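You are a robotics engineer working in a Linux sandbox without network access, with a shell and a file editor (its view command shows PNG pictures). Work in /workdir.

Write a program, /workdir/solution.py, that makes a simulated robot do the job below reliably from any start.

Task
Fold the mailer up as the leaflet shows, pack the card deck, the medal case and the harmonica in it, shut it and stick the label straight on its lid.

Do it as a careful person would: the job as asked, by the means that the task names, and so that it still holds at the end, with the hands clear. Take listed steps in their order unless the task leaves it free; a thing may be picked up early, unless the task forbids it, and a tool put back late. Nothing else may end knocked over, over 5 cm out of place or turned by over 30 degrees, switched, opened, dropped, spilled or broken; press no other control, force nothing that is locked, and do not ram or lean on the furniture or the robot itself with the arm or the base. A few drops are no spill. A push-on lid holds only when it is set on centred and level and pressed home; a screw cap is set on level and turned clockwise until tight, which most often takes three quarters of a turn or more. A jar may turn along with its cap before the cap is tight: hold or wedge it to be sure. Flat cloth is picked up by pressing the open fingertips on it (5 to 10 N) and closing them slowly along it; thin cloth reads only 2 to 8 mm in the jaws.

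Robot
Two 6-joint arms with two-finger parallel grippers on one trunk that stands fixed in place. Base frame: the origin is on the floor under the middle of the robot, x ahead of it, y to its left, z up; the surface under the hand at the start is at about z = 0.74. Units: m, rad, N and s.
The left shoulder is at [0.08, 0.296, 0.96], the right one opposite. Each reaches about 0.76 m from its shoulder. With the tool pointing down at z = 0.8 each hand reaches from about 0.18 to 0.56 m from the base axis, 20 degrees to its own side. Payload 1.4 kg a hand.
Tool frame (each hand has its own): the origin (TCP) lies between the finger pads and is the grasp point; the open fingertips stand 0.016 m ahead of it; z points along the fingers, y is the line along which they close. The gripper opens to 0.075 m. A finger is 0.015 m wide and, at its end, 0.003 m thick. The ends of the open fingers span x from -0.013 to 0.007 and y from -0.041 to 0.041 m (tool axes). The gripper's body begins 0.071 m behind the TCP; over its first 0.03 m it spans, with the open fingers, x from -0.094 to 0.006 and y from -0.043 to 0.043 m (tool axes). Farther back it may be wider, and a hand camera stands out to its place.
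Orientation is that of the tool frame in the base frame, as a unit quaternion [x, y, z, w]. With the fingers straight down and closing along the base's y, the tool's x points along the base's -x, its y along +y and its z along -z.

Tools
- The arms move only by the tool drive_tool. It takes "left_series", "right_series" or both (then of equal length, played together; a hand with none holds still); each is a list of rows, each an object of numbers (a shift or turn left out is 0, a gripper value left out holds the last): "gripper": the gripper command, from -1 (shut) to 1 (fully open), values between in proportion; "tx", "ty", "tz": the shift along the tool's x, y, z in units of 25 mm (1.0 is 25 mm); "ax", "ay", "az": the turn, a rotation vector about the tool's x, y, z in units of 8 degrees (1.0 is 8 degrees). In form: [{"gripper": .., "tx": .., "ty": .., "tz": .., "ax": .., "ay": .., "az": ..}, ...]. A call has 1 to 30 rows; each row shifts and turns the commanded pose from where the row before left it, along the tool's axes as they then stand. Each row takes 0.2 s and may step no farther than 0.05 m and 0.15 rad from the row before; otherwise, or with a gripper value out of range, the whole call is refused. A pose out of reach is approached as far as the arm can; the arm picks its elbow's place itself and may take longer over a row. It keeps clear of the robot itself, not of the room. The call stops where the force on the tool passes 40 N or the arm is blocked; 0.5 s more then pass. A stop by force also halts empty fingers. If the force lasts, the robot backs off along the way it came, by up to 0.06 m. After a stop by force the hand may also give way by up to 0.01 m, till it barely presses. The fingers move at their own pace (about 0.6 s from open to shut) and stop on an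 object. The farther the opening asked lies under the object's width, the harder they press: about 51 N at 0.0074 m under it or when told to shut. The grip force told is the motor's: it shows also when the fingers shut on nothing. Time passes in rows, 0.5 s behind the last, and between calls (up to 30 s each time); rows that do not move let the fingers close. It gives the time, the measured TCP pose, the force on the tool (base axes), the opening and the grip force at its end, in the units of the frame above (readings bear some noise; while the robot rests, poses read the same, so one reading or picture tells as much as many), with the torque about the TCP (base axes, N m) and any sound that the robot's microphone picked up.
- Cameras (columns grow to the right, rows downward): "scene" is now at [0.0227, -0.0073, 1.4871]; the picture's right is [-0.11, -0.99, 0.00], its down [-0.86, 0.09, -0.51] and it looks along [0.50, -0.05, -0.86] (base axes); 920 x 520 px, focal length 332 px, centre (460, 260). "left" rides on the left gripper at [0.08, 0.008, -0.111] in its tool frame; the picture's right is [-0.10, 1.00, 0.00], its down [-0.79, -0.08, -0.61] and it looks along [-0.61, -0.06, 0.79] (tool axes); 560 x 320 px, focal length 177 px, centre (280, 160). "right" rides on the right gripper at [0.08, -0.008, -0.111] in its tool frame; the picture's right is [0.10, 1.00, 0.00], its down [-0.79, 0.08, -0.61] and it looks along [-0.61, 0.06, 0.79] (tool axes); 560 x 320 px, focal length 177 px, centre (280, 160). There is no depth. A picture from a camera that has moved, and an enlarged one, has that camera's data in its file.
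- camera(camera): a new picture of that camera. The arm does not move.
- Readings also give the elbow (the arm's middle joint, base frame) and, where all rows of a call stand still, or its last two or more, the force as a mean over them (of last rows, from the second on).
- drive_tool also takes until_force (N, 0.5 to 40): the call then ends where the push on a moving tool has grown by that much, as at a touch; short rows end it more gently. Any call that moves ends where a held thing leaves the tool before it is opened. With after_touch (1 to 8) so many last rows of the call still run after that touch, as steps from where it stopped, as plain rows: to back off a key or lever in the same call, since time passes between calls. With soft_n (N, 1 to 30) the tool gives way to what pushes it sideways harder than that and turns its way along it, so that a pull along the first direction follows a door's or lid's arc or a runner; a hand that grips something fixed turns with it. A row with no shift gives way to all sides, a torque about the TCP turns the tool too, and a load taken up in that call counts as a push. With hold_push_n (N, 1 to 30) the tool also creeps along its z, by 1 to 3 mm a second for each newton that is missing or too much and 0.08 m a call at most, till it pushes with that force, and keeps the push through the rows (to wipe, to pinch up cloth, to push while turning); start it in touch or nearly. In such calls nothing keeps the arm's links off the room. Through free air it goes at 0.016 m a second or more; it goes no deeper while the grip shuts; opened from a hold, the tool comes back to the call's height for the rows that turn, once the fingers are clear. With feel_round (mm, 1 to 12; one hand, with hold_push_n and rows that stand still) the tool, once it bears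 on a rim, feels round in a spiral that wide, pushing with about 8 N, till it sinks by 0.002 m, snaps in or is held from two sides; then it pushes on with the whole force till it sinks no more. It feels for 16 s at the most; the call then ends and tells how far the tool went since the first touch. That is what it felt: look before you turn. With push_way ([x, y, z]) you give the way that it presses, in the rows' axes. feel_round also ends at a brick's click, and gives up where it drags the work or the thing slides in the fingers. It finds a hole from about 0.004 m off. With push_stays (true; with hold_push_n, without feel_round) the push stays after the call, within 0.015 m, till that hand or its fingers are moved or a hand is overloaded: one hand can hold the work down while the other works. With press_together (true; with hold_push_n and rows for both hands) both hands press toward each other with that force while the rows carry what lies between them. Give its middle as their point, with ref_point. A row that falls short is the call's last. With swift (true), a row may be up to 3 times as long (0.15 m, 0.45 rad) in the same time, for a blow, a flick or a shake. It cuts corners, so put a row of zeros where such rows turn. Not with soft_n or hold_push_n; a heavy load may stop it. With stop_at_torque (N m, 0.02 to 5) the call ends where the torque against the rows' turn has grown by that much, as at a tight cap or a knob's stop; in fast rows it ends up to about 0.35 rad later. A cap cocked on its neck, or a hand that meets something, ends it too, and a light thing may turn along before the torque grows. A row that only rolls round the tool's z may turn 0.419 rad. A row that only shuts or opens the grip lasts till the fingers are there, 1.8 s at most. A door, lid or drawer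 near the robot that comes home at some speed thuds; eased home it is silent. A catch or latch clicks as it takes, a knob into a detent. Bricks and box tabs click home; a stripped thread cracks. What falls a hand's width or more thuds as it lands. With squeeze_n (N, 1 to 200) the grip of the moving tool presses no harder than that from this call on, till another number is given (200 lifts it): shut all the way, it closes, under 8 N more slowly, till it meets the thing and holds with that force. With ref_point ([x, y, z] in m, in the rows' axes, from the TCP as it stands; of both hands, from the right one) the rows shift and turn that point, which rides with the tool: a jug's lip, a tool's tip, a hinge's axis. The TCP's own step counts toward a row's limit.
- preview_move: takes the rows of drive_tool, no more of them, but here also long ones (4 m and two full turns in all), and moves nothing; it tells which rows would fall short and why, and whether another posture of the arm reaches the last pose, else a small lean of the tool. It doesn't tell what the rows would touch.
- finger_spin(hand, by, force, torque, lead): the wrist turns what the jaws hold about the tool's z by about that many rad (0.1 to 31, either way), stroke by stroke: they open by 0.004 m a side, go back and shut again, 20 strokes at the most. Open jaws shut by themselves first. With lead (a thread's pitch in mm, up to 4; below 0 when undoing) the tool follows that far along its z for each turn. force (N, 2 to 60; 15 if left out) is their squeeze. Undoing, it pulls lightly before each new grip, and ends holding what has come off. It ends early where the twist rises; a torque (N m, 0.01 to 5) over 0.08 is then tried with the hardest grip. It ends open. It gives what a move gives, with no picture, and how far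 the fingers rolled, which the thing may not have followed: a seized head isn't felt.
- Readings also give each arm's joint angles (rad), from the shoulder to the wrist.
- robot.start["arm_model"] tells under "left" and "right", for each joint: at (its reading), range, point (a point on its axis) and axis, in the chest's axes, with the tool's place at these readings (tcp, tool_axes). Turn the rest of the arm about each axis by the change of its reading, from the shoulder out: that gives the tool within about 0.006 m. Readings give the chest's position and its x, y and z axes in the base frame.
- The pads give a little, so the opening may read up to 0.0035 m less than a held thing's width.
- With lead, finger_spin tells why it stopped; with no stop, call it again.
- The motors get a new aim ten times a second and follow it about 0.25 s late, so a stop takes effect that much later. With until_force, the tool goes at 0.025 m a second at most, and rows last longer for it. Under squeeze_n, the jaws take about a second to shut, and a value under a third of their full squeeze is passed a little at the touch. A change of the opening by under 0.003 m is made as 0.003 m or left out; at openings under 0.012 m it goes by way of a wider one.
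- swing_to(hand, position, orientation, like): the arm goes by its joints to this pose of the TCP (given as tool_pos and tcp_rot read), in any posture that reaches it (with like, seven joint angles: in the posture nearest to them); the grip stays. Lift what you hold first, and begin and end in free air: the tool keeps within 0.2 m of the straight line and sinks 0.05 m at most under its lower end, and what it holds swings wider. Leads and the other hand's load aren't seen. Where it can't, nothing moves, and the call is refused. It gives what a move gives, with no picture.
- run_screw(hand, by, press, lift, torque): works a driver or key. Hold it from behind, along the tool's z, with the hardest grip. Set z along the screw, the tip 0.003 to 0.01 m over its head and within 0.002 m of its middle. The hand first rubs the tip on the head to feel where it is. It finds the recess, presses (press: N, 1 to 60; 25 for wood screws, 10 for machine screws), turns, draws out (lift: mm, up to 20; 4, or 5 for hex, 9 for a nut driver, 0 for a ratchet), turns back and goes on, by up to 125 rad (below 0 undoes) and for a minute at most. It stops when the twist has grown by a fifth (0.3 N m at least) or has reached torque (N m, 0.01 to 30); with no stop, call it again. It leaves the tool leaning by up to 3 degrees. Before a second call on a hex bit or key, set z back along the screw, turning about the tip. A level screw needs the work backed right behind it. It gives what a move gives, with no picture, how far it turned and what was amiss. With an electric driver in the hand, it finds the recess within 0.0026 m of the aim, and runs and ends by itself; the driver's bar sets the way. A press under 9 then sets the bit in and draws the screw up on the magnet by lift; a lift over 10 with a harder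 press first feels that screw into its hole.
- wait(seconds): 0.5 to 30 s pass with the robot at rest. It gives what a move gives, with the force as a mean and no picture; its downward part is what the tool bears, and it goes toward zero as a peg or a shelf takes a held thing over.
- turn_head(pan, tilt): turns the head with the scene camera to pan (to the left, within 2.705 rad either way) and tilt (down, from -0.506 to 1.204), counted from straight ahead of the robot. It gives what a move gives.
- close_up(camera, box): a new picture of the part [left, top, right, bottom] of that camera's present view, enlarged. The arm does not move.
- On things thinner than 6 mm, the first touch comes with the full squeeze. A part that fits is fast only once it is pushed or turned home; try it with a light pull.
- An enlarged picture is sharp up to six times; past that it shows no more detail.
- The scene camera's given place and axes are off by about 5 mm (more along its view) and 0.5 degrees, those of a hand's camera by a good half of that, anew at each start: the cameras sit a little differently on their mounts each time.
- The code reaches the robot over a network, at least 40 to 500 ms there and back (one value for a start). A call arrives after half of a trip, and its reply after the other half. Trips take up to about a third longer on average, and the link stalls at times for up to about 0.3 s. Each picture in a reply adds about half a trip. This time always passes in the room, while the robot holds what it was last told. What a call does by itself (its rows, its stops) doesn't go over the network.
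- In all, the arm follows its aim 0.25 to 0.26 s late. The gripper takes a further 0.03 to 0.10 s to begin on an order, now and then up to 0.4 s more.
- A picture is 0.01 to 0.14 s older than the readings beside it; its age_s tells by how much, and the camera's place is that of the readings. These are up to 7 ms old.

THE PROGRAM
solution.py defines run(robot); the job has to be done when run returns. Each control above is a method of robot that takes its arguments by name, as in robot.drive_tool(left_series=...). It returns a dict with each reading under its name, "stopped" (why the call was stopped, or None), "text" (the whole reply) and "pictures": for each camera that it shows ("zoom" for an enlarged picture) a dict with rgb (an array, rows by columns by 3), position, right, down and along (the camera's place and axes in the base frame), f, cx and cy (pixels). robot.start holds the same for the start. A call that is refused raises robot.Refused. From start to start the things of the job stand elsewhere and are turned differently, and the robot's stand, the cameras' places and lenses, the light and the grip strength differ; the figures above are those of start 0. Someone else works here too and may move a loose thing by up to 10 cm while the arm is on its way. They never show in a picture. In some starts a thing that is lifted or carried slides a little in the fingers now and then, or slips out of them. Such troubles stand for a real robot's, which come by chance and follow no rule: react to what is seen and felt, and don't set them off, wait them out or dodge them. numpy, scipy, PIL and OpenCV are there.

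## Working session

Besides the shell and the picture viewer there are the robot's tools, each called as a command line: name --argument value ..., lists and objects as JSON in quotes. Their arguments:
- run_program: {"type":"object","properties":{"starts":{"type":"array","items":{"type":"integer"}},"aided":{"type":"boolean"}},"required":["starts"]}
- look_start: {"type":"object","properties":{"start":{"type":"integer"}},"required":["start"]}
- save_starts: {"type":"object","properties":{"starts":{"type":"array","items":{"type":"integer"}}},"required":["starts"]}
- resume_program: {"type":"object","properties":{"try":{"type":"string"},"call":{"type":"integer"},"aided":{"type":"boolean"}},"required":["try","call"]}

Start 0 reads:
time: 0.0
left_tool_pos: [0.3514, 0.2389, 0.9551]
left_tcp_rot: [0.0, 1.0, -0.004, -0.002]
left_contact_force: [0.3, -0.2, -0.4]
left_wrist_torque: [-0.04, -0.02, 0.03]
left_width: 0.075
left_grip_force: 0.1
left_joint angles: [0.176, 0.269, 0.0, 1.62, 1.255, 1.562, 0.176]
left_elbow: [0.149, 0.284, 1.215]
right_tool_pos: [0.3172, -0.1007, 0.9549]
right_tcp_rot: [-0.001, 1.0, 0.001, -0.003]
right_contact_force: [0.1, -0.7, 0.1]
right_wrist_torque: [0.01, 0.04, 0.02]
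right_width: 0.075
right_grip_force: 0.1
right_joint angles: [0.583, 0.349, 0.0, 1.513, 1.283, 1.567, 0.583]
right_elbow: [0.152, -0.2391, 1.208]
chest position: [-0.0, 0.0001, 0.9598]
chest axes: [[1.0, 0.0, 0.0], [0.0, 1.0, 0.0], [0.0, 0.0, 1.0]]
head pan, tilt: [-0.106, 1.038]
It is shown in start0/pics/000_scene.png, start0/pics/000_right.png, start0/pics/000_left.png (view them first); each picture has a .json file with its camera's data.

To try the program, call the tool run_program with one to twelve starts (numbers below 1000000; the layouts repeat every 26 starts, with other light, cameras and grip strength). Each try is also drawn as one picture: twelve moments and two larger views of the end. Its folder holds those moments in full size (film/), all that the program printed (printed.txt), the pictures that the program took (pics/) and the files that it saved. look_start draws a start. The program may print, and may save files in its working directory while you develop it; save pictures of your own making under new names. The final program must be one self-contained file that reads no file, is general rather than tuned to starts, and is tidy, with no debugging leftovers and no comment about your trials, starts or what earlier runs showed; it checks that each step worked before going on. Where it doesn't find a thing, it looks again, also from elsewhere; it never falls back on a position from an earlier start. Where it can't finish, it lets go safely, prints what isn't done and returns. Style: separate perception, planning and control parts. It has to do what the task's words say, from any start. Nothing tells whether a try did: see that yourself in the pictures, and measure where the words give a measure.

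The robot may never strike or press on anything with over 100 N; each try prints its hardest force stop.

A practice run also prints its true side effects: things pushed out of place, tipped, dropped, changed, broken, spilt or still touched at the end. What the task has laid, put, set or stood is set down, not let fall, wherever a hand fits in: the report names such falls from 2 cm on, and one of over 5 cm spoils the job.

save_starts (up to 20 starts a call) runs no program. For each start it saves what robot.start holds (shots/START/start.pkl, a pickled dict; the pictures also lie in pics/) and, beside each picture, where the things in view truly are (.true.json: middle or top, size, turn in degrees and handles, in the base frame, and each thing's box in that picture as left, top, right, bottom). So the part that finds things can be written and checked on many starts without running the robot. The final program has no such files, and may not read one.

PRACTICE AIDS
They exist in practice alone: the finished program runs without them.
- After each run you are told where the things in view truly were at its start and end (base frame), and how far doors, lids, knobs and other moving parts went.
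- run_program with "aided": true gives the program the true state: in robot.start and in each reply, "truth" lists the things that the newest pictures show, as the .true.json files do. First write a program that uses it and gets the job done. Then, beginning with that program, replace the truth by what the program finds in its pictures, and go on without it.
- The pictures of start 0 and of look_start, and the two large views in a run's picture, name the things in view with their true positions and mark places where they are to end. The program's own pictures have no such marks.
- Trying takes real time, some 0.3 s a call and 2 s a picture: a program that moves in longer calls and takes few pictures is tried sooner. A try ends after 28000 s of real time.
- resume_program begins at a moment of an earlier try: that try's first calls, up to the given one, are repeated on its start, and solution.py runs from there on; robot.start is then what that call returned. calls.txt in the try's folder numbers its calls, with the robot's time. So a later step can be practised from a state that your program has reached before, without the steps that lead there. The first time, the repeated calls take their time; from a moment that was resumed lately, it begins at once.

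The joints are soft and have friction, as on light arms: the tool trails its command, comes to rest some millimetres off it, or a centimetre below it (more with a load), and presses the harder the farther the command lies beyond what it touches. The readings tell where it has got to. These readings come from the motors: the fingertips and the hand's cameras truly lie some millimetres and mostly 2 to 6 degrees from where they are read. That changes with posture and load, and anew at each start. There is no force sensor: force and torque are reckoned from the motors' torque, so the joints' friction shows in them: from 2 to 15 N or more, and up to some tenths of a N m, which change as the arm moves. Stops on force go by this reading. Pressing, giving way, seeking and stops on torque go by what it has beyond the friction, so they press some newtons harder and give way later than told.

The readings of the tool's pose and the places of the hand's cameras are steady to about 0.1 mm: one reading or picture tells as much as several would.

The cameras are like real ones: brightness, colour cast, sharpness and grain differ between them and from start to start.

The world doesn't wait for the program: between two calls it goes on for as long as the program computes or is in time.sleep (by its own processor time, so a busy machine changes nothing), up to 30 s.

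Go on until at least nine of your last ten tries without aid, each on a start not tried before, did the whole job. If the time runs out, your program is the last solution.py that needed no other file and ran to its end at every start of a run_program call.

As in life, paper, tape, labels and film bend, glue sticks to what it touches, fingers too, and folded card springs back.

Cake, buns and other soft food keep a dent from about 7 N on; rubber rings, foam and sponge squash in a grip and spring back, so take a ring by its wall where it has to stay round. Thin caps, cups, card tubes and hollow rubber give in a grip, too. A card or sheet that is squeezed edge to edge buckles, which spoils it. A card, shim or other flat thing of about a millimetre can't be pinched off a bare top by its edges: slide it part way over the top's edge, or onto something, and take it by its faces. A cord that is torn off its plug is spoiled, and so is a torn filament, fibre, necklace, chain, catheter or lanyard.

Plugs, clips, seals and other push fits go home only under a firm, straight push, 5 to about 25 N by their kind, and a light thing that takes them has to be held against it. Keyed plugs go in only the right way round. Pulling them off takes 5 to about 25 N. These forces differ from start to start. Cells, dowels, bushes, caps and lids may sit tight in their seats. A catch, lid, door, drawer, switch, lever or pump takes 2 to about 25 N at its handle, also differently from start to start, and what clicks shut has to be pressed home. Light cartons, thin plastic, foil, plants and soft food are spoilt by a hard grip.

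```bash
cd /workdir; ls -laR . | head -50; cat start0/pics/*.json; nproc; free -g; python3 -V; pip list 2>/dev/null
```

```text
.:
total 16
drwxr-xr-x  4 agent agent 4096 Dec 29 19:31 .
drwxr-xr-x 22 root  root  4096 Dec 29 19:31 ..
drwxr-xr-x  2 agent agent 4096 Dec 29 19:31 pics
drwxr-xr-x  3 agent agent 4096 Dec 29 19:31 start0

./pics:
total 8
drwxr-xr-x 2 agent agent 4096 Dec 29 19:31 .
drwxr-xr-x 4 agent agent 4096 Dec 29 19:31 ..

./start0:
total 12
drwxr-xr-x 3 agent agent 4096 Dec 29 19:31 .
drwxr-xr-x 4 agent agent 4096 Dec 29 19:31 ..
drwxr-xr-x 2 agent agent 4096 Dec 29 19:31 pics

./start0/pics:
total 1192
drwxr-xr-x 2 agent agent   4096 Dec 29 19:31 .
drwxr-xr-x 3 agent agent   4096 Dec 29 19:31 ..
-rw-r--r-- 1 agent agent    200 Jan  1  1970 000_left.json
-rw-r--r-- 1 agent agent 244676 Jan  1  1970 000_left.png
-rw-r--r-- 1 agent agent    199 Jan  1  1970 000_right.json
-rw-r--r-- 1 agent agent 251596 Jan  1  1970 000_right.png
-rw-r--r-- 1 agent agent    199 Jan  1  1970 000_scene.json
-rw-r--r-- 1 agent agent 696780 Jan  1  1970 000_scene.png
{"position": [0.2717, 0.2472, 1.0674], "right": [0.0978, 0.9951, -0.0097], "down": [0.7901, -0.0717, 0.6088], "along": [0.6052, -0.0672, -0.7933], "f": 177.2, "cx": 280.0, "cy": 160.0, "age_s": 0.014}{"position": [0.2379, -0.1083, 1.0664], "right": [-0.0981, 0.9952, 0.0006], "down": [0.7907, 0.0775, 0.6072], "along": [0.6042, 0.0601, -0.7945], "f": 177.2, "cx": 280.0, "cy": 160.0, "age_s": 0.023}{"position": [0.0227, -0.0073, 1.4871], "right": [-0.1063, -0.9943, 0.0], "down": [-0.8567, 0.0916, -0.5076], "along": [0.5047, -0.054, -0.8616], "f": 331.6, "cx": 460.0, "cy": 260.0, "age_s": 0.022}2
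               total        used        free      shared  buff/cache   available
Mem:               3           0           3           0           0           3
Swap:              0           0           0
Python 3.13.15
```

View /workdir/start0/pics/000_scene.png

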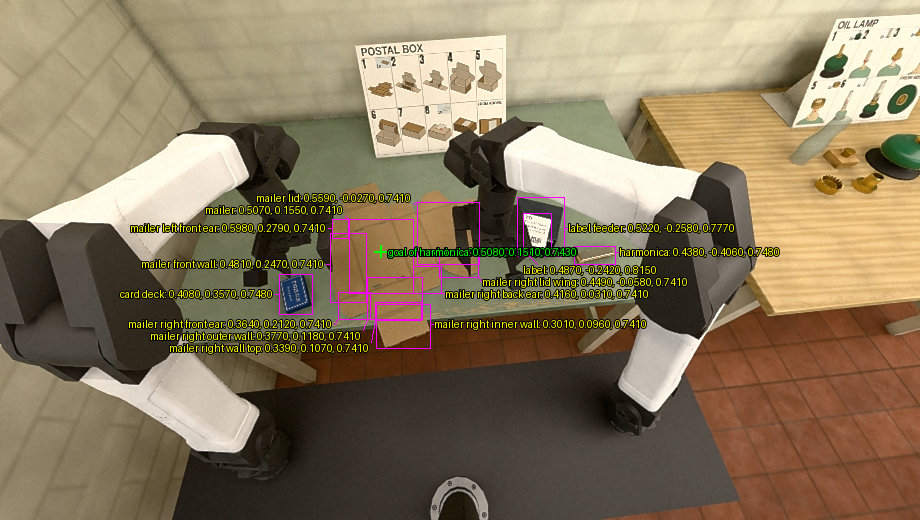

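View /workdir/start0/pics/000_right.png

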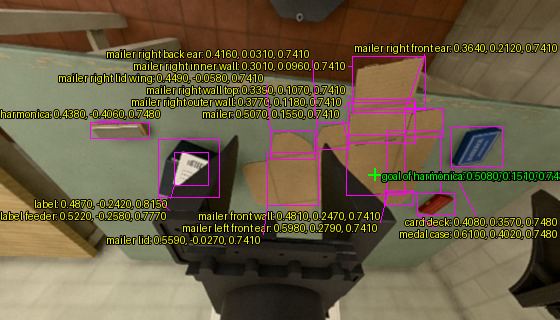

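View /workdir/start0/pics/000_left.png

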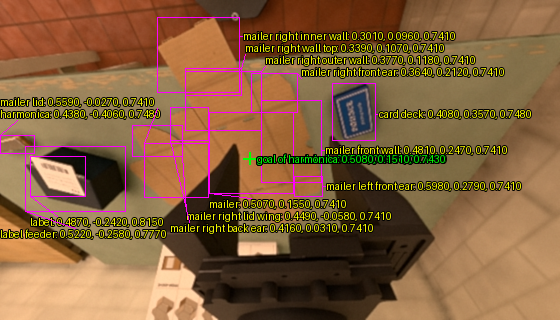

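save_starts --starts '[0,1,2,3,4,5,6,7,8,9,10,11,12,13,14,15,16,17,18,19]'

```text
shots/0: start.pkl, pics/000_scene.true.json, pics/000_right.true.json, pics/000_left.true.json
shots/1: start.pkl, pics/000_scene.true.json, pics/000_right.true.json, pics/000_left.true.json
shots/2: start.pkl, pics/000_scene.true.json, pics/000_right.true.json, pics/000_left.true.json
shots/3: start.pkl, pics/000_scene.true.json, pics/000_right.true.json, pics/000_left.true.json
shots/4: start.pkl, pics/000_scene.true.json, pics/000_right.true.json, pics/000_left.true.json
shots/5: start.pkl, pics/000_scene.true.json, pics/000_right.true.json, pics/000_left.true.json
shots/6: start.pkl, pics/000_scene.true.json, pics/000_right.true.json, pics/000_left.true.json
shots/7: start.pkl, pics/000_scene.true.json, pics/000_right.true.json, pics/000_left.true.json
shots/8: start.pkl, pics/000_scene.true.json, pics/000_right.true.json, pics/000_left.true.json
shots/9: start.pkl, pics/000_scene.true.json, pics/000_right.true.json, pics/000_left.true.json
shots/10: start.pkl, pics/000_scene.true.json, pics/000_right.true.json, pics/000_left.true.json
shots/11: start.pkl, pics/000_scene.true.json, pics/000_right.true.json, pics/000_left.true.json
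shots/12: start.pkl, pics/000_scene.true.json, pics/000_right.true.json, pics/000_left.true.json
shots/13: start.pkl, pics/000_scene.true.json, pics/000_right.true.json, pics/000_left.true.json
shots/14: start.pkl, pics/000_scene.true.json, pics/000_right.true.json, pics/000_left.true.json
shots/15: start.pkl, pics/000_scene.true.json, pics/000_right.true.json, pics/000_left.true.json
shots/16: start.pkl, pics/000_scene.true.json, pics/000_right.true.json, pics/000_left.true.json
shots/17: start.pkl, pics/000_scene.true.json, pics/000_right.true.json, pics/000_left.true.json
shots/18: start.pkl, pics/000_scene.true.json, pics/000_right.true.json, pics/000_left.true.json
shots/19: start.pkl, pics/000_scene.true.json, pics/000_right.true.json, pics/000_left.true.json
```

save_starts --starts '[20,21,22,23,24,25]'

```text
shots/20: start.pkl, pics/000_scene.true.json, pics/000_right.true.json, pics/000_left.true.json
shots/21: start.pkl, pics/000_scene.true.json, pics/000_right.true.json, pics/000_left.true.json
shots/22: start.pkl, pics/000_scene.true.json, pics/000_right.true.json, pics/000_left.true.json
shots/23: start.pkl, pics/000_scene.true.json, pics/000_right.true.json, pics/000_left.true.json
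shots/24: start.pkl, pics/000_scene.true.json, pics/000_right.true.json, pics/000_left.true.json
shots/25: start.pkl, pics/000_scene.true.json, pics/000_right.true.json, pics/000_left.true.json
```

```bash
cd /workdir; ls -R shots/0; python3 - <<'E'
import json,pickle
for c in ['scene','left','right']:
    d=json.load(open(f'shots/0/pics/000_{c}.true.json'))
    print(c,type(d))
    if isinstance(d,dict):
        for k,v in d.items():
            if isinstance(v,list):
                print(k)
                for x in v: print('   ',x)
            else: print(k,v)
    else:
        for x in d: print(x)
s=pickle.load(open('shots/0/start.pkl','rb'))
for k,v in s.items():
    if k=='pictures':
        for c,p in v.items(): print(c,{a:(b.shape if a=='rgb' else b) for a,b in p.items()})
    else: print(k,repr(v))
E
python3 -c "
import numpy,scipy,cv2,PIL;print(numpy.__version__,scipy.__version__,cv2.__version__,PIL.__version__)
try:
  import matplotlib;print('mpl')
except Exception as e: print(e)
"
```

```text
shots/0:
pics
start.pkl

shots/0/pics:
000_left.json
000_left.png
000_left.true.json
000_right.json
000_right.png
000_right.true.json
000_scene.json
000_scene.png
000_scene.true.json
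scene <class 'dict'>
time_s 0.0
things
    {'name': 'mailer', 'centre': [0.507, 0.155, 0.741], 'size': [0.196, 0.118, 0.003], 'yaw': -164.0, 'tilt': 0, 'foot_top_z': [0.74, 0.743], 'box': [349, 219, 413, 293]}
    {'name': 'card deck', 'centre': [0.408, 0.357, 0.748], 'size': [0.088, 0.056, 0.017], 'yaw': -161.0, 'tilt': 0, 'foot_top_z': [0.74, 0.757], 'box': [279, 274, 312, 314]}
    {'name': 'mailer inside', 'top': [0.508, 0.151, 0.743], 'size': [0.152, 0.091], 'yaw': -164.0}
    {'name': 'medal case', 'centre': [0.61, 0.402, 0.748], 'size': [0.08, 0.05, 0.017], 'yaw': -10.0, 'tilt': 0, 'foot_top_z': [0.74, 0.757]}
    {'name': 'harmonica', 'centre': [0.438, -0.406, 0.748], 'size': [0.102, 0.027, 0.017], 'yaw': -82.0, 'tilt': 0, 'foot_top_z': [0.74, 0.757], 'box': [574, 246, 615, 264]}
    {'name': 'label', 'centre': [0.487, -0.242, 0.815], 'size': [0.07, 0.09, 0.0], 'yaw': -114.0, 'tilt': 0, 'foot_top_z': [0.814, 0.816], 'box': [523, 213, 551, 249]}
    {'name': 'mailer right front ear', 'centre': [0.364, 0.212, 0.741], 'handles': [[0.345, 0.203, 0.741]], 'moves': 'turns', 'axis': [-0.28, 0.96, 0.0], 'pivot': [0.389, 0.221, 0.741], 'now': -0.0, 'shut_open': [90.0, 0.0], 'box': [338, 292, 370, 319]}
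    {'name': 'mailer right outer wall', 'centre': [0.377, 0.118, 0.741], 'moves': 'turns', 'axis': [-0.28, 0.96, 0.0], 'pivot': [0.412, 0.128, 0.741], 'now': -0.0, 'shut_open': [90.0, 0.0], 'box': [367, 277, 422, 319]}
    {'name': 'mailer front wall', 'centre': [0.481, 0.247, 0.741], 'moves': 'turns', 'axis': [0.96, 0.28, 0.0], 'pivot': [0.491, 0.212, 0.741], 'now': 0.0, 'shut_open': [90.0, 0.0], 'box': [330, 233, 366, 302]}
    {'name': 'mailer right wall top', 'centre': [0.339, 0.107, 0.741], 'moves': 'turns', 'axis': [-0.28, 0.96, 0.0], 'pivot': [0.342, 0.108, 0.741], 'now': 0.0, 'shut_open': [90.0, 0.0], 'box': [375, 302, 421, 320]}
    {'name': 'mailer right lid wing', 'centre': [0.449, -0.058, 0.741], 'handles': [[0.425, -0.077, 0.741]], 'moves': 'turns', 'axis': [-0.28, 0.96, 0.0], 'pivot': [0.475, -0.049, 0.741], 'now': 0.0, 'shut_open': [90.0, 0.0], 'box': [439, 250, 478, 277]}
    {'name': 'mailer right inner wall', 'centre': [0.301, 0.096, 0.741], 'handles': [[0.274, 0.088, 0.741]], 'moves': 'turns', 'axis': [-0.28, 0.96, 0.0], 'pivot': [0.336, 0.106, 0.741], 'now': -0.0, 'shut_open': [90.0, 0.0], 'box': [376, 304, 430, 348]}
    {'name': 'mailer right back ear', 'centre': [0.416, 0.031, 0.741], 'handles': [[0.395, 0.029, 0.741]], 'moves': 'turns', 'axis': [-0.28, 0.96, 0.0], 'pivot': [0.442, 0.036, 0.741], 'now': 0.0, 'shut_open': [90.0, 0.0], 'box': [413, 266, 441, 293]}
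    {'name': 'label feeder', 'centre': [0.522, -0.258, 0.777], 'size': [0.12, 0.118, 0.075], 'yaw': -114.0, 'tilt': 0, 'foot_top_z': [0.74, 0.815], 'box': [517, 197, 564, 256]}
    {'name': 'mailer left front ear', 'centre': [0.598, 0.279, 0.741], 'handles': [[0.618, 0.281, 0.741]], 'moves': 'turns', 'axis': [0.28, -0.96, 0.0], 'pivot': [0.571, 0.274, 0.741], 'now': -0.0, 'shut_open': [90.0, 0.0], 'box': [332, 219, 348, 238]}
    {'name': 'mailer lid', 'centre': [0.559, -0.027, 0.741], 'moves': 'turns', 'axis': [-0.96, -0.28, 0.0], 'pivot': [0.543, 0.028, 0.741], 'now': -0.0, 'shut_open': [90.0, 0.0], 'box': [417, 202, 479, 264]}
left <class 'dict'>
time_s 0.0
things
    {'name': 'mailer', 'centre': [0.507, 0.155, 0.741], 'size': [0.196, 0.118, 0.003], 'yaw': -164.0, 'tilt': 0, 'foot_top_z': [0.74, 0.743], 'box': [209, 112, 293, 193]}
    {'name': 'card deck', 'centre': [0.408, 0.357, 0.748], 'size': [0.088, 0.056, 0.017], 'yaw': -161.0, 'tilt': 0, 'foot_top_z': [0.74, 0.757], 'box': [332, 83, 375, 140]}
    {'name': 'mailer inside', 'top': [0.508, 0.151, 0.743], 'size': [0.152, 0.091], 'yaw': -164.0}
    {'name': 'medal case', 'centre': [0.61, 0.402, 0.748], 'size': [0.08, 0.05, 0.017], 'yaw': -10.0, 'tilt': 0, 'foot_top_z': [0.74, 0.757]}
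    {'name': 'harmonica', 'centre': [0.438, -0.406, 0.748], 'size': [0.102, 0.027, 0.017], 'yaw': -82.0, 'tilt': 0, 'foot_top_z': [0.74, 0.757], 'box': [0, 135, 34, 153]}
    {'name': 'label', 'centre': [0.487, -0.242, 0.815], 'size': [0.07, 0.09, 0.0], 'yaw': -114.0, 'tilt': 0, 'foot_top_z': [0.814, 0.816], 'box': [30, 156, 85, 196]}
    {'name': 'mailer right front ear', 'centre': [0.364, 0.212, 0.741], 'handles': [[0.345, 0.203, 0.741]], 'moves': 'turns', 'axis': [-0.28, 0.96, 0.0], 'pivot': [0.389, 0.221, 0.741], 'now': -0.0, 'shut_open': [90.0, 0.0], 'box': [251, 73, 297, 112]}
    {'name': 'mailer right outer wall', 'centre': [0.377, 0.118, 0.741], 'moves': 'turns', 'axis': [-0.28, 0.96, 0.0], 'pivot': [0.412, 0.128, 0.741], 'now': -0.0, 'shut_open': [90.0, 0.0], 'box': [185, 71, 261, 130]}
    {'name': 'mailer front wall', 'centre': [0.481, 0.247, 0.741], 'moves': 'turns', 'axis': [0.96, 0.28, 0.0], 'pivot': [0.491, 0.212, 0.741], 'now': 0.0, 'shut_open': [90.0, 0.0], 'box': [261, 100, 321, 182]}
    {'name': 'mailer right wall top', 'centre': [0.339, 0.107, 0.741], 'moves': 'turns', 'axis': [-0.28, 0.96, 0.0], 'pivot': [0.342, 0.108, 0.741], 'now': 0.0, 'shut_open': [90.0, 0.0], 'box': [185, 68, 241, 95]}
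    {'name': 'mailer right lid wing', 'centre': [0.449, -0.058, 0.741], 'handles': [[0.425, -0.077, 0.741]], 'moves': 'turns', 'axis': [-0.28, 0.96, 0.0], 'pivot': [0.475, -0.049, 0.741], 'now': 0.0, 'shut_open': [90.0, 0.0], 'box': [132, 125, 182, 156]}
    {'name': 'mailer right inner wall', 'centre': [0.301, 0.096, 0.741], 'handles': [[0.274, 0.088, 0.741]], 'moves': 'turns', 'axis': [-0.28, 0.96, 0.0], 'pivot': [0.336, 0.106, 0.741], 'now': -0.0, 'shut_open': [90.0, 0.0], 'box': [157, 17, 239, 92]}
    {'name': 'mailer right back ear', 'centre': [0.416, 0.031, 0.741], 'handles': [[0.395, 0.029, 0.741]], 'moves': 'turns', 'axis': [-0.28, 0.96, 0.0], 'pivot': [0.442, 0.036, 0.741], 'now': 0.0, 'shut_open': [90.0, 0.0], 'box': [170, 107, 208, 140]}
    {'name': 'label feeder', 'centre': [0.522, -0.258, 0.777], 'size': [0.12, 0.118, 0.075], 'yaw': -114.0, 'tilt': 0, 'foot_top_z': [0.74, 0.815], 'box': [25, 146, 125, 211]}
    {'name': 'mailer left front ear', 'centre': [0.598, 0.279, 0.741], 'handles': [[0.618, 0.281, 0.741]], 'moves': 'turns', 'axis': [0.28, -0.96, 0.0], 'pivot': [0.571, 0.274, 0.741], 'now': -0.0, 'shut_open': [90.0, 0.0], 'box': [294, 176, 322, 196]}
    {'name': 'mailer lid', 'centre': [0.559, -0.027, 0.741], 'moves': 'turns', 'axis': [-0.96, -0.28, 0.0], 'pivot': [0.543, 0.028, 0.741], 'now': -0.0, 'shut_open': [90.0, 0.0], 'box': [144, 143, 208, 197]}
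right <class 'dict'>
time_s 0.0
things
    {'name': 'mailer', 'centre': [0.507, 0.155, 0.741], 'size': [0.196, 0.118, 0.003], 'yaw': -164.0, 'tilt': 0, 'foot_top_z': [0.74, 0.743], 'box': [346, 135, 404, 195]}
    {'name': 'card deck', 'centre': [0.408, 0.357, 0.748], 'size': [0.088, 0.056, 0.017], 'yaw': -161.0, 'tilt': 0, 'foot_top_z': [0.74, 0.757], 'box': [451, 126, 502, 166]}
    {'name': 'mailer inside', 'top': [0.508, 0.151, 0.743], 'size': [0.152, 0.091], 'yaw': -164.0}
    {'name': 'medal case', 'centre': [0.61, 0.402, 0.748], 'size': [0.08, 0.05, 0.017], 'yaw': -10.0, 'tilt': 0, 'foot_top_z': [0.74, 0.757], 'box': [417, 193, 454, 215]}
    {'name': 'harmonica', 'centre': [0.438, -0.406, 0.748], 'size': [0.102, 0.027, 0.017], 'yaw': -82.0, 'tilt': 0, 'foot_top_z': [0.74, 0.757], 'box': [90, 122, 149, 138]}
    {'name': 'label', 'centre': [0.487, -0.242, 0.815], 'size': [0.07, 0.09, 0.0], 'yaw': -114.0, 'tilt': 0, 'foot_top_z': [0.814, 0.816], 'box': [174, 152, 208, 185]}
    {'name': 'mailer right front ear', 'centre': [0.364, 0.212, 0.741], 'handles': [[0.345, 0.203, 0.741]], 'moves': 'turns', 'axis': [-0.28, 0.96, 0.0], 'pivot': [0.389, 0.221, 0.741], 'now': -0.0, 'shut_open': [90.0, 0.0], 'box': [405, 108, 443, 136]}
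    {'name': 'mailer right outer wall', 'centre': [0.377, 0.118, 0.741], 'moves': 'turns', 'axis': [-0.28, 0.96, 0.0], 'pivot': [0.412, 0.128, 0.741], 'now': -0.0, 'shut_open': [90.0, 0.0], 'box': [348, 102, 415, 143]}
    {'name': 'mailer front wall', 'centre': [0.481, 0.247, 0.741], 'moves': 'turns', 'axis': [0.96, 0.28, 0.0], 'pivot': [0.491, 0.212, 0.741], 'now': 0.0, 'shut_open': [90.0, 0.0], 'box': [387, 130, 440, 193]}
    {'name': 'mailer right wall top', 'centre': [0.339, 0.107, 0.741], 'moves': 'turns', 'axis': [-0.28, 0.96, 0.0], 'pivot': [0.342, 0.108, 0.741], 'now': 0.0, 'shut_open': [90.0, 0.0], 'box': [352, 99, 414, 112]}
    {'name': 'mailer right lid wing', 'centre': [0.449, -0.058, 0.741], 'handles': [[0.425, -0.077, 0.741]], 'moves': 'turns', 'axis': [-0.28, 0.96, 0.0], 'pivot': [0.475, -0.049, 0.741], 'now': 0.0, 'shut_open': [90.0, 0.0], 'box': [270, 131, 314, 159]}
    {'name': 'mailer right inner wall', 'centre': [0.301, 0.096, 0.741], 'handles': [[0.274, 0.088, 0.741]], 'moves': 'turns', 'axis': [-0.28, 0.96, 0.0], 'pivot': [0.336, 0.106, 0.741], 'now': -0.0, 'shut_open': [90.0, 0.0], 'box': [352, 56, 425, 109]}
    {'name': 'mailer right back ear', 'centre': [0.416, 0.031, 0.741], 'handles': [[0.395, 0.029, 0.741]], 'moves': 'turns', 'axis': [-0.28, 0.96, 0.0], 'pivot': [0.442, 0.036, 0.741], 'now': 0.0, 'shut_open': [90.0, 0.0], 'box': [316, 123, 348, 149]}
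    {'name': 'label feeder', 'centre': [0.522, -0.258, 0.777], 'size': [0.12, 0.118, 0.075], 'yaw': -114.0, 'tilt': 0, 'foot_top_z': [0.74, 0.815], 'box': [158, 139, 219, 197]}
    {'name': 'mailer left front ear', 'centre': [0.598, 0.279, 0.741], 'handles': [[0.618, 0.281, 0.741]], 'moves': 'turns', 'axis': [0.28, -0.96, 0.0], 'pivot': [0.571, 0.274, 0.741], 'now': -0.0, 'shut_open': [90.0, 0.0], 'box': [384, 190, 413, 205]}
    {'name': 'mailer lid', 'centre': [0.559, -0.027, 0.741], 'moves': 'turns', 'axis': [-0.96, -0.28, 0.0], 'pivot': [0.543, 0.028, 0.741], 'now': -0.0, 'shut_open': [90.0, 0.0], 'box': [267, 152, 318, 205]}
stopped None
text 'time: 0.0\nleft_tool_pos: [0.3514, 0.2389, 0.9551]\nleft_tcp_rot: [0.0, 1.0, -0.004, -0.002]\nleft_contact_force: [0.3, -0.2, -0.4]\nleft_wrist_torque: [-0.04, -0.02, 0.03]\nleft_width: 0.075\nleft_grip_force: 0.1\nleft_joint angles: [0.176, 0.269, 0.0, 1.62, 1.255, 1.562, 0.176]\nleft_elbow: [0.149, 0.284, 1.215]\nright_tool_pos: [0.3172, -0.1007, 0.9549]\nright_tcp_rot: [-0.001, 1.0, 0.001, -0.003]\nright_contact_force: [0.1, -0.7, 0.1]\nright_wrist_torque: [0.01, 0.04, 0.02]\nright_width: 0.075\nright_grip_force: 0.1\nright_joint angles: [0.583, 0.349, 0.0, 1.513, 1.283, 1.567, 0.583]\nright_elbow: [0.152, -0.2391, 1.208]\nchest position: [-0.0, 0.0001, 0.9598]\nchest axes: [[1.0, 0.0, 0.0], [0.0, 1.0, 0.0], [0.0, 0.0, 1.0]]\nhead pan, tilt: [-0.106, 1.038]'
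time 0.0
left_tool_pos [0.3514, 0.2389, 0.9551]
left_tcp_rot [0.0, 1.0, -0.004, -0.002]
left_contact_force [0.3, -0.2, -0.4]
left_wrist_torque [-0.04, -0.02, 0.03]
left_width 0.075
left_grip_force 0.1
left_joint angles [0.176, 0.269, 0.0, 1.62, 1.255, 1.562, 0.176]
left_elbow [0.149, 0.284, 1.215]
right_tool_pos [0.3172, -0.1007, 0.9549]
right_tcp_rot [-0.001, 1.0, 0.001, -0.003]
right_contact_force [0.1, -0.7, 0.1]
right_wrist_torque [0.01, 0.04, 0.02]
right_width 0.075
right_grip_force 0.1
right_joint angles [0.583, 0.349, 0.0, 1.513, 1.283, 1.567, 0.583]
right_elbow [0.152, -0.2391, 1.208]
chest position [-0.0, 0.0001, 0.9598]
chest axes [[1.0, 0.0, 0.0], [0.0, 1.0, 0.0], [0.0, 0.0, 1.0]]
head pan, tilt [-0.106, 1.038]
scene {'position': array([ 0.0227, -0.0073,  1.4871]), 'right': array([-0.1063, -0.9943,  0.    ]), 'down': array([-0.8567,  0.0916, -0.5076]), 'along': array([ 0.5047, -0.054 , -0.8616]), 'f': 331.6, 'cx': 460.0, 'cy': 260.0, 'age_s': 0.022, 'rgb': (520, 920, 3)}
right {'position': array([ 0.2379, -0.1083,  1.0664]), 'right': array([-9.810e-02,  9.952e-01,  6.000e-04]), 'down': array([0.7907, 0.0775, 0.6072]), 'along': array([ 0.6042,  0.0601, -0.7945]), 'f': 177.2, 'cx': 280.0, 'cy': 160.0, 'age_s': 0.023, 'rgb': (320, 560, 3)}
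left {'position': array([0.2717, 0.2472, 1.0674]), 'right': array([ 0.0978,  0.9951, -0.0097]), 'down': array([ 0.7901, -0.0717,  0.6088]), 'along': array([ 0.6052, -0.0672, -0.7933]), 'f': 177.2, 'cx': 280.0, 'cy': 160.0, 'age_s': 0.014, 'rgb': (320, 560, 3)}
arm_model {'left': {'at': [0.1761, 0.26843, 0.0, 1.61984, 1.25507, 1.56259, 0.17628], 'range': [[-2.58309, 3.01942], [-1.53589, 2.05949], [0.0, 0.0], [0.03491, 3.05433], [-1.53589, 1.53589], [0.03491, 3.10669], [-2.05949, 2.05949]], 'point': [[0.06, 0.3, -0.0409], [0.0797, 0.2965, 0.0], [0.0797, 0.2965, 0.0], [0.1486, 0.2842, 0.2545], [0.3962, 0.2401, 0.235], [0.435, 0.2333, 0.161], [0.396, 0.2399, 0.1257]], 'axis': [[0.0, 0.0, -1.0], [0.1752, 0.9845, 0.0], [0.0, 0.0, 0.0], [0.1752, 0.9845, 0.0], [0.1752, 0.9845, 0.0], [0.9845, -0.1752, -0.0019], [0.0033, 0.0078, 1.0]], 'slides': [False, False, False, False, False, False, False], 'tcp': [0.3515, 0.2389, -0.0051], 'tool_axes': [[-1.0, -0.0002, 0.0033], [-0.0002, 1.0, -0.0078], [-0.0033, -0.0078, -1.0]]}, 'right': {'at': [0.58364, 0.34889, 0.0, 1.51355, 1.28264, 1.56731, 0.58242], 'range': [[-2.58309, 3.01942], [-1.53589, 2.05949], [0.0, 0.0], [0.03491, 3.05433], [-1.53589, 1.53589], [0.03491, 3.10669], [-2.05949, 2.05949]], 'point': [[0.06, -0.3, -0.0409], [0.0767, -0.289, 0.0], [0.0767, -0.289, 0.0], [0.152, -0.2392, 0.2481], [0.3622, -0.1004, 0.2351], [0.395, -0.0788, 0.161], [0.3618, -0.1005, 0.1258]], 'axis': [[0.0, 0.0, 1.0], [-0.551, 0.8345, 0.0], [0.0, 0.0, 0.0], [-0.551, 0.8345, 0.0], [-0.551, 0.8345, 0.0], [-0.8345, -0.551, 0.0035], [-0.0049, 0.001, -1.0]], 'slides': [False, False, False, False, False, False, False], 'tcp': [0.3172, -0.1005, -0.005], 'tool_axes': [[-1.0, -0.0011, 0.0049], [-0.0011, 1.0, 0.001], [-0.0049, 0.001, -1.0]]}}
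2.3.5 1.16.1 4.12.0 12.3.0
No module named 'matplotlib'
```

```bash
cd /workdir; mkdir -p dev; python3 - <<'E'
import json,pickle,numpy as np,cv2
for s in range(26):
    d=json.load(open(f'shots/{s}/pics/000_scene.true.json'))
    T={t['name']:t for t in d['things']}
    for c in ['left','right']:
        for t in json.load(open(f'shots/{s}/pics/000_{c}.true.json'))['things']: T.setdefault(t['name'],t)
    st=pickle.load(open(f'shots/{s}/start.pkl','rb'))
    o=f'{s:2d} '
    for n in ['mailer','card deck','medal case','harmonica','label','label feeder']:
        t=T.get(n)
        o+= f"| {n[:4]} {t['centre']} {t['size']} {t['yaw']} " if t else '| - '
    print(o)
    print('    ',st['left_tool_pos'],st['right_tool_pos'],st['head pan, tilt'],st['chest position'],[n for n in T if not n.startswith('mailer') and n not in ['card deck','medal case','harmonica','label','label feeder']], T['mailer inside'] if 'mailer inside' in T else None)
ims=[pickle.load(open(f'shots/{s}/start.pkl','rb'))['pictures']['scene']['rgb'] for s in range(26)]
for k in range(0,26,6):
    g=ims[k:k+6]
    while len(g)<6: g.append(np.zeros_like(ims[0]))
    m=np.vstack([np.hstack(g[i:i+2]) for i in range(0,6,2)])
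    cv2.imwrite(f'dev/m{k}.png',m[:,:,::-1])
E
```

```text
 0 | mail [0.507, 0.155, 0.741] [0.196, 0.118, 0.003] -164.0 | card [0.408, 0.357, 0.748] [0.088, 0.056, 0.017] -161.0 | meda [0.61, 0.402, 0.748] [0.08, 0.05, 0.017] -10.0 | harm [0.438, -0.406, 0.748] [0.102, 0.027, 0.017] -82.0 | labe [0.487, -0.242, 0.815] [0.07, 0.09, 0.0] -114.0 | labe [0.522, -0.258, 0.777] [0.12, 0.118, 0.075] -114.0 
     [0.3514, 0.2389, 0.9551] [0.3172, -0.1007, 0.9549] [-0.106, 1.038] [-0.0, 0.0001, 0.9598] [] {'name': 'mailer inside', 'top': [0.508, 0.151, 0.743], 'size': [0.152, 0.091], 'yaw': -164.0}
 1 | mail [0.406, -0.023, 0.741] [0.196, 0.118, 0.003] -50.0 | card [0.523, 0.402, 0.748] [0.088, 0.056, 0.017] -108.0 | meda [0.637, 0.278, 0.748] [0.08, 0.05, 0.017] 101.0 | harm [0.353, -0.29, 0.748] [0.102, 0.027, 0.017] -45.0 | labe [0.459, -0.364, 0.815] [0.07, 0.09, 0.0] -73.0 | labe [0.495, -0.353, 0.777] [0.12, 0.118, 0.075] -73.0 
     [0.2643, 0.4619, 0.9542] [0.3458, -0.1895, 0.9551] [-0.024, 1.047] [-0.0, -0.0001, 0.9601] [] {'name': 'mailer inside', 'top': [0.409, -0.02, 0.743], 'size': [0.152, 0.091], 'yaw': -50.0}
 2 | mail [0.372, -0.077, 0.741] [0.196, 0.118, 0.003] -68.0 | card [0.372, 0.319, 0.748] [0.088, 0.056, 0.017] 80.0 | meda [0.555, 0.195, 0.748] [0.08, 0.05, 0.017] -4.0 | harm [0.336, -0.371, 0.748] [0.102, 0.027, 0.017] -158.0 | labe [0.564, -0.47, 0.815] [0.07, 0.09, 0.0] -71.0 | - 
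     [0.3197, 0.1001, 0.9552] [0.3368, -0.2036, 0.9551] [0.005, 1.068] [-0.0002, -0.0, 0.9601] [] {'name': 'mailer inside', 'top': [0.376, -0.075, 0.743], 'size': [0.152, 0.091], 'yaw': -68.0}
 3 | mail [0.328, -0.069, 0.741] [0.196, 0.118, 0.003] -108.0 | card [0.415, 0.39, 0.748] [0.088, 0.056, 0.017] 166.0 | meda [0.487, 0.222, 0.748] [0.08, 0.05, 0.017] -22.0 | harm [0.244, -0.434, 0.748] [0.102, 0.027, 0.017] 170.0 | labe [0.351, -0.479, 0.815] [0.07, 0.09, 0.0] -103.0 | - 
     [0.2685, 0.048, 0.9561] [0.3536, -0.2571, 0.9556] [-0.106, 1.166] [-0.0001, -0.0001, 0.9601] [] {'name': 'mailer inside', 'top': [0.332, -0.071, 0.743], 'size': [0.152, 0.091], 'yaw': -108.0}
 4 | mail [0.27, -0.22, 0.741] [0.196, 0.118, 0.003] -108.0 | card [0.49, 0.131, 0.748] [0.088, 0.056, 0.017] -155.0 | meda [0.257, 0.167, 0.748] [0.08, 0.05, 0.017] 31.0 | harm [0.351, -0.524, 0.748] [0.102, 0.027, 0.017] -121.0 | labe [0.482, -0.506, 0.815] [0.07, 0.09, 0.0] -87.0 | labe [0.52, -0.504, 0.777] [0.12, 0.118, 0.075] -87.0 
     [0.3154, 0.3477, 0.9534] [0.3113, -0.3827, 0.9556] [-0.227, 1.077] [0.0001, -0.0001, 0.9601] [] {'name': 'mailer inside', 'top': [0.274, -0.221, 0.743], 'size': [0.152, 0.091], 'yaw': -108.0}
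 5 | mail [0.394, -0.143, 0.741] [0.196, 0.118, 0.003] -57.0 | card [0.334, 0.297, 0.748] [0.088, 0.056, 0.017] 21.0 | meda [0.5, 0.208, 0.748] [0.08, 0.05, 0.017] -28.0 | harm [0.305, -0.477, 0.748] [0.102, 0.027, 0.017] 169.0 | labe [0.611, -0.356, 0.815] [0.07, 0.09, 0.0] -108.0 | - 
     [0.2723, 0.0343, 0.9933] [0.3129, -0.2413, 0.9971] [-0.143, 1.033] [0.0001, 0.0001, 0.96] [] {'name': 'mailer inside', 'top': [0.397, -0.141, 0.743], 'size': [0.152, 0.091], 'yaw': -57.0}
 6 | mail [0.427, 0.128, 0.741] [0.196, 0.118, 0.003] -141.0 | card [0.481, 0.388, 0.748] [0.088, 0.056, 0.017] -5.0 | meda [0.281, 0.3, 0.748] [0.08, 0.05, 0.017] -149.0 | harm [0.311, -0.383, 0.748] [0.102, 0.027, 0.017] -93.0 | labe [0.463, -0.324, 0.815] [0.07, 0.09, 0.0] -88.0 | - 
     [0.3659, 0.1997, 0.9555] [0.3174, -0.1005, 0.9552] [-0.019, 1.11] [-0.0001, -0.0001, 0.96] [] {'name': 'mailer inside', 'top': [0.43, 0.125, 0.743], 'size': [0.152, 0.091], 'yaw': -141.0}
 7 | mail [0.374, -0.013, 0.741] [0.196, 0.118, 0.003] 56.0 | card [0.389, 0.436, 0.748] [0.088, 0.056, 0.017] 118.0 | meda [0.513, 0.29, 0.748] [0.08, 0.05, 0.017] -82.0 | harm [0.362, -0.405, 0.748] [0.102, 0.027, 0.017] -129.0 | labe [0.452, -0.471, 0.815] [0.07, 0.09, 0.0] -80.0 | - 
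     [0.2709, 0.4477, 0.9909] [0.3046, -0.1381, 1.0125] [-0.173, 0.946] [0.0, 0.0, 0.9599] [] {'name': 'mailer inside', 'top': [0.371, -0.011, 0.743], 'size': [0.152, 0.091], 'yaw': 56.0}
 8 | mail [0.441, 0.104, 0.741] [0.196, 0.118, 0.003] 129.0 | card [0.432, 0.477, 0.748] [0.088, 0.056, 0.017] -61.0 | meda [0.425, 0.328, 0.748] [0.08, 0.05, 0.017] 180.0 | harm [0.363, -0.325, 0.748] [0.102, 0.027, 0.017] 55.0 | labe [0.567, -0.25, 0.815] [0.07, 0.09, 0.0] -86.0 | - 
     [0.3085, 0.2453, 0.9908] [0.3189, -0.1017, 0.9821] [0.215, 1.133] [-0.0001, -0.0001, 0.9599] [] {'name': 'mailer inside', 'top': [0.438, 0.101, 0.743], 'size': [0.152, 0.091], 'yaw': 129.0}
 9 | mail [0.388, 0.086, 0.741] [0.196, 0.118, 0.003] -128.0 | card [0.43, 0.401, 0.748] [0.088, 0.056, 0.017] -117.0 | meda [0.624, 0.297, 0.748] [0.08, 0.05, 0.017] 122.0 | harm [0.374, -0.165, 0.748] [0.102, 0.027, 0.017] -123.0 | labe [0.625, -0.273, 0.815] [0.07, 0.09, 0.0] -63.0 | - 
     [0.3549, 0.1765, 0.9551] [0.358, -0.4787, 0.9541] [0.332, 0.991] [-0.0, 0.0, 0.9601] [] {'name': 'mailer inside', 'top': [0.391, 0.084, 0.743], 'size': [0.152, 0.091], 'yaw': -128.0}
10 | mail [0.313, 0.141, 0.741] [0.196, 0.118, 0.003] -116.0 | card [0.241, 0.377, 0.748] [0.088, 0.056, 0.017] -27.0 | meda [0.514, 0.393, 0.748] [0.08, 0.05, 0.017] -79.0 | harm [0.342, -0.233, 0.748] [0.102, 0.027, 0.017] 99.0 | labe [0.448, -0.198, 0.815] [0.07, 0.09, 0.0] -107.0 | - 
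     [0.3526, 0.3554, 0.9541] [0.2717, -0.0139, 0.955] [0.354, 1.03] [0.0001, -0.0, 0.9601] [] {'name': 'mailer inside', 'top': [0.316, 0.139, 0.743], 'size': [0.152, 0.091], 'yaw': -116.0}
11 | mail [0.396, 0.03, 0.741] [0.196, 0.118, 0.003] -59.0 | card [0.366, 0.376, 0.748] [0.088, 0.056, 0.017] 123.0 | meda [0.693, 0.236, 0.748] [0.08, 0.05, 0.017] 52.0 | harm [0.386, -0.292, 0.748] [0.102, 0.027, 0.017] -121.0 | labe [0.634, -0.385, 0.815] [0.07, 0.09, 0.0] -52.0 | - 
     [0.3019, 0.1419, 0.9987] [0.3162, -0.109, 0.955] [-0.016, 1.009] [0.0, 0.0001, 0.9602] [] {'name': 'mailer inside', 'top': [0.4, 0.032, 0.743], 'size': [0.152, 0.091], 'yaw': -59.0}
12 | mail [0.41, 0.033, 0.741] [0.196, 0.118, 0.003] -87.0 | card [0.47, 0.441, 0.748] [0.088, 0.056, 0.017] -139.0 | meda [0.597, 0.334, 0.748] [0.08, 0.05, 0.017] -174.0 | harm [0.296, -0.266, 0.748] [0.102, 0.027, 0.017] -151.0 | labe [0.524, -0.319, 0.815] [0.07, 0.09, 0.0] -88.0 | - 
     [0.3325, 0.211, 0.9551] [0.2652, -0.0607, 0.9996] [0.051, 1.073] [-0.0001, -0.0, 0.96] [] {'name': 'mailer inside', 'top': [0.414, 0.033, 0.743], 'size': [0.152, 0.091], 'yaw': -87.0}
13 | mail [0.418, 0.129, 0.741] [0.196, 0.118, 0.003] -144.0 | card [0.289, 0.345, 0.748] [0.088, 0.056, 0.017] 21.0 | meda [0.391, 0.479, 0.748] [0.08, 0.05, 0.017] -148.0 | harm [0.381, -0.326, 0.748] [0.102, 0.027, 0.017] -113.0 | labe [0.494, -0.304, 0.815] [0.07, 0.09, 0.0] -92.0 | - 
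     [0.3203, 0.2309, 0.9552] [0.3228, -0.0786, 0.9546] [0.173, 1.087] [-0.0, 0.0002, 0.96] [] {'name': 'mailer inside', 'top': [0.42, 0.126, 0.743], 'size': [0.152, 0.091], 'yaw': -144.0}
14 | mail [0.383, -0.002, 0.741] [0.196, 0.118, 0.003] -111.0 | card [0.551, 0.351, 0.748] [0.088, 0.056, 0.017] -173.0 | meda [0.426, 0.297, 0.748] [0.08, 0.05, 0.017] -116.0 | harm [0.401, -0.305, 0.748] [0.102, 0.027, 0.017] 69.0 | labe [0.619, -0.43, 0.815] [0.07, 0.09, 0.0] -86.0 | - 
     [0.3052, 0.1381, 0.9556] [0.2941, -0.1587, 1.0113] [-0.091, 1.0] [-0.0001, -0.0002, 0.9601] [] {'name': 'mailer inside', 'top': [0.387, -0.004, 0.743], 'size': [0.152, 0.091], 'yaw': -111.0}
15 | mail [0.418, -0.069, 0.741] [0.196, 0.118, 0.003] 63.0 | card [0.286, 0.422, 0.748] [0.088, 0.056, 0.017] 114.0 | meda [0.652, 0.236, 0.748] [0.08, 0.05, 0.017] -25.0 | harm [0.238, -0.352, 0.748] [0.102, 0.027, 0.017] 91.0 | labe [0.405, -0.368, 0.815] [0.07, 0.09, 0.0] -105.0 | labe [0.442, -0.378, 0.777] [0.12, 0.118, 0.075] -105.0 
     [0.2755, 0.4431, 0.9539] [0.3667, -0.2441, 0.9548] [0.291, 1.201] [-0.0002, -0.0001, 0.9601] [] {'name': 'mailer inside', 'top': [0.414, -0.068, 0.743], 'size': [0.152, 0.091], 'yaw': 63.0}
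16 | mail [0.419, -0.098, 0.741] [0.196, 0.118, 0.003] 19.0 | card [0.498, 0.299, 0.748] [0.088, 0.056, 0.017] 123.0 | meda [0.372, 0.259, 0.748] [0.08, 0.05, 0.017] -137.0 | harm [0.256, -0.374, 0.748] [0.102, 0.027, 0.017] -60.0 | labe [0.348, -0.394, 0.815] [0.07, 0.09, 0.0] -72.0 | labe [0.384, -0.382, 0.777] [0.12, 0.118, 0.075] -72.0 
     [0.2671, 0.0603, 1.0101] [0.33, -0.2144, 0.9769] [-0.124, 0.984] [-0.0001, 0.0001, 0.9599] [] {'name': 'mailer inside', 'top': [0.418, -0.094, 0.743], 'size': [0.152, 0.091], 'yaw': 19.0}
17 | mail [0.462, -0.081, 0.741] [0.196, 0.118, 0.003] 29.0 | card [0.527, 0.36, 0.748] [0.088, 0.056, 0.017] -14.0 | meda [0.399, 0.328, 0.748] [0.08, 0.05, 0.017] 162.0 | harm [0.444, -0.489, 0.748] [0.102, 0.027, 0.017] -6.0 | labe [0.485, -0.355, 0.815] [0.07, 0.09, 0.0] -61.0 | - 
     [0.3167, 0.1083, 0.9553] [0.3203, -0.2296, 0.9925] [-0.115, 1.04] [0.0001, 0.0, 0.96] [] {'name': 'mailer inside', 'top': [0.46, -0.077, 0.743], 'size': [0.152, 0.091], 'yaw': 29.0}
18 | mail [0.315, -0.052, 0.741] [0.196, 0.118, 0.003] -93.0 | card [0.467, 0.256, 0.748] [0.088, 0.056, 0.017] -178.0 | meda [0.387, 0.382, 0.748] [0.08, 0.05, 0.017] -110.0 | harm [0.596, -0.225, 0.748] [0.102, 0.027, 0.017] -115.0 | labe [0.43, -0.462, 0.815] [0.07, 0.09, 0.0] -50.0 | - 
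     [0.2626, 0.0711, 1.0121] [0.2919, -0.16, 1.0003] [-0.005, 1.089] [0.0, -0.0001, 0.9598] [] {'name': 'mailer inside', 'top': [0.319, -0.052, 0.743], 'size': [0.152, 0.091], 'yaw': -93.0}
19 | mail [0.403, 0.078, 0.741] [0.196, 0.118, 0.003] -134.0 | card [0.311, 0.276, 0.748] [0.088, 0.056, 0.017] -95.0 | meda [0.384, 0.448, 0.748] [0.08, 0.05, 0.017] -8.0 | harm [0.25, -0.296, 0.748] [0.102, 0.027, 0.017] 162.0 | labe [0.571, -0.339, 0.815] [0.07, 0.09, 0.0] -52.0 | - 
     [0.3023, 0.1398, 0.9993] [0.3174, -0.1037, 0.9555] [0.059, 1.086] [-0.0001, -0.0, 0.96] [] {'name': 'mailer inside', 'top': [0.406, 0.076, 0.743], 'size': [0.152, 0.091], 'yaw': -134.0}
20 | mail [0.418, -0.065, 0.741] [0.196, 0.118, 0.003] -25.0 | card [0.231, 0.298, 0.748] [0.088, 0.056, 0.017] -8.0 | meda [0.418, 0.295, 0.748] [0.08, 0.05, 0.017] -88.0 | harm [0.379, -0.449, 0.748] [0.102, 0.027, 0.017] 109.0 | labe [0.508, -0.472, 0.815] [0.07, 0.09, 0.0] -63.0 | - 
     [0.3174, 0.1021, 0.9559] [0.2752, -0.189, 1.0183] [-0.106, 1.119] [0.0, 0.0001, 0.9598] [] {'name': 'mailer inside', 'top': [0.42, -0.062, 0.743], 'size': [0.152, 0.091], 'yaw': -25.0}
21 | mail [0.46, 0.095, 0.741] [0.196, 0.118, 0.003] -49.0 | card [0.373, 0.538, 0.748] [0.088, 0.056, 0.017] -80.0 | meda [0.519, 0.434, 0.748] [0.08, 0.05, 0.017] 175.0 | harm [0.351, -0.31, 0.748] [0.102, 0.027, 0.017] -46.0 | labe [0.622, -0.178, 0.815] [0.07, 0.09, 0.0] -99.0 | - 
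     [0.3176, 0.2335, 1.024] [0.2699, -0.0385, 0.9552] [0.19, 0.99] [-0.0001, -0.0002, 0.9596] [] {'name': 'mailer inside', 'top': [0.464, 0.098, 0.743], 'size': [0.152, 0.091], 'yaw': -49.0}
22 | mail [0.406, -0.004, 0.741] [0.196, 0.118, 0.003] -27.0 | card [0.481, 0.466, 0.748] [0.088, 0.056, 0.017] 120.0 | meda [0.37, 0.392, 0.748] [0.08, 0.05, 0.017] 160.0 | harm [0.602, -0.256, 0.748] [0.102, 0.027, 0.017] 151.0 | labe [0.383, -0.391, 0.815] [0.07, 0.09, 0.0] -79.0 | labe [0.42, -0.384, 0.777] [0.12, 0.118, 0.075] -79.0 
     [0.3115, 0.1213, 0.9556] [0.2712, -0.4484, 0.9941] [-0.098, 1.058] [0.0, 0.0, 0.9599] [] {'name': 'mailer inside', 'top': [0.407, 0.0, 0.743], 'size': [0.152, 0.091], 'yaw': -27.0}
23 | mail [0.383, 0.033, 0.741] [0.196, 0.118, 0.003] -49.0 | card [0.288, 0.299, 0.748] [0.088, 0.056, 0.017] 61.0 | meda [0.504, 0.36, 0.748] [0.08, 0.05, 0.017] -169.0 | harm [0.325, -0.451, 0.748] [0.102, 0.027, 0.017] 170.0 | labe [0.601, -0.337, 0.815] [0.07, 0.09, 0.0] -126.0 | - 
     [0.2602, 0.0798, 0.9965] [0.2608, -0.466, 0.9548] [-0.017, 1.068] [-0.0002, -0.0001, 0.96] [] {'name': 'mailer inside', 'top': [0.386, 0.035, 0.743], 'size': [0.152, 0.091], 'yaw': -49.0}
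24 | mail [0.422, -0.192, 0.741] [0.196, 0.118, 0.003] -74.0 | card [0.64, 0.074, 0.748] [0.088, 0.056, 0.017] 131.0 | meda [0.397, 0.356, 0.748] [0.08, 0.05, 0.017] 161.0 | harm [0.543, -0.541, 0.748] [0.102, 0.027, 0.017] 106.0 | labe [0.633, -0.423, 0.815] [0.07, 0.09, 0.0] -78.0 | - 
     [0.3022, 0.3955, 0.9519] [0.312, -0.241, 0.9999] [-0.098, 0.974] [-0.0, -0.0001, 0.9597] [] {'name': 'mailer inside', 'top': [0.426, -0.191, 0.743], 'size': [0.152, 0.091], 'yaw': -74.0}
25 | mail [0.486, 0.089, 0.741] [0.196, 0.118, 0.003] -56.0 | card [0.566, 0.434, 0.748] [0.088, 0.056, 0.017] -10.0 | meda [0.403, 0.4, 0.748] [0.08, 0.05, 0.017] 145.0 | harm [0.425, -0.45, 0.748] [0.102, 0.027, 0.017] 166.0 | labe [0.394, -0.275, 0.815] [0.07, 0.09, 0.0] -92.0 | labe [0.432, -0.276, 0.777] [0.12, 0.118, 0.075] -92.0 
     [0.3037, 0.1381, 0.9993] [0.2662, -0.0636, 1.0084] [-0.065, 0.881] [0.0002, 0.0002, 0.9599] [] {'name': 'mailer inside', 'top': [0.489, 0.091, 0.743], 'size': [0.152, 0.091], 'yaw': -56.0}
```

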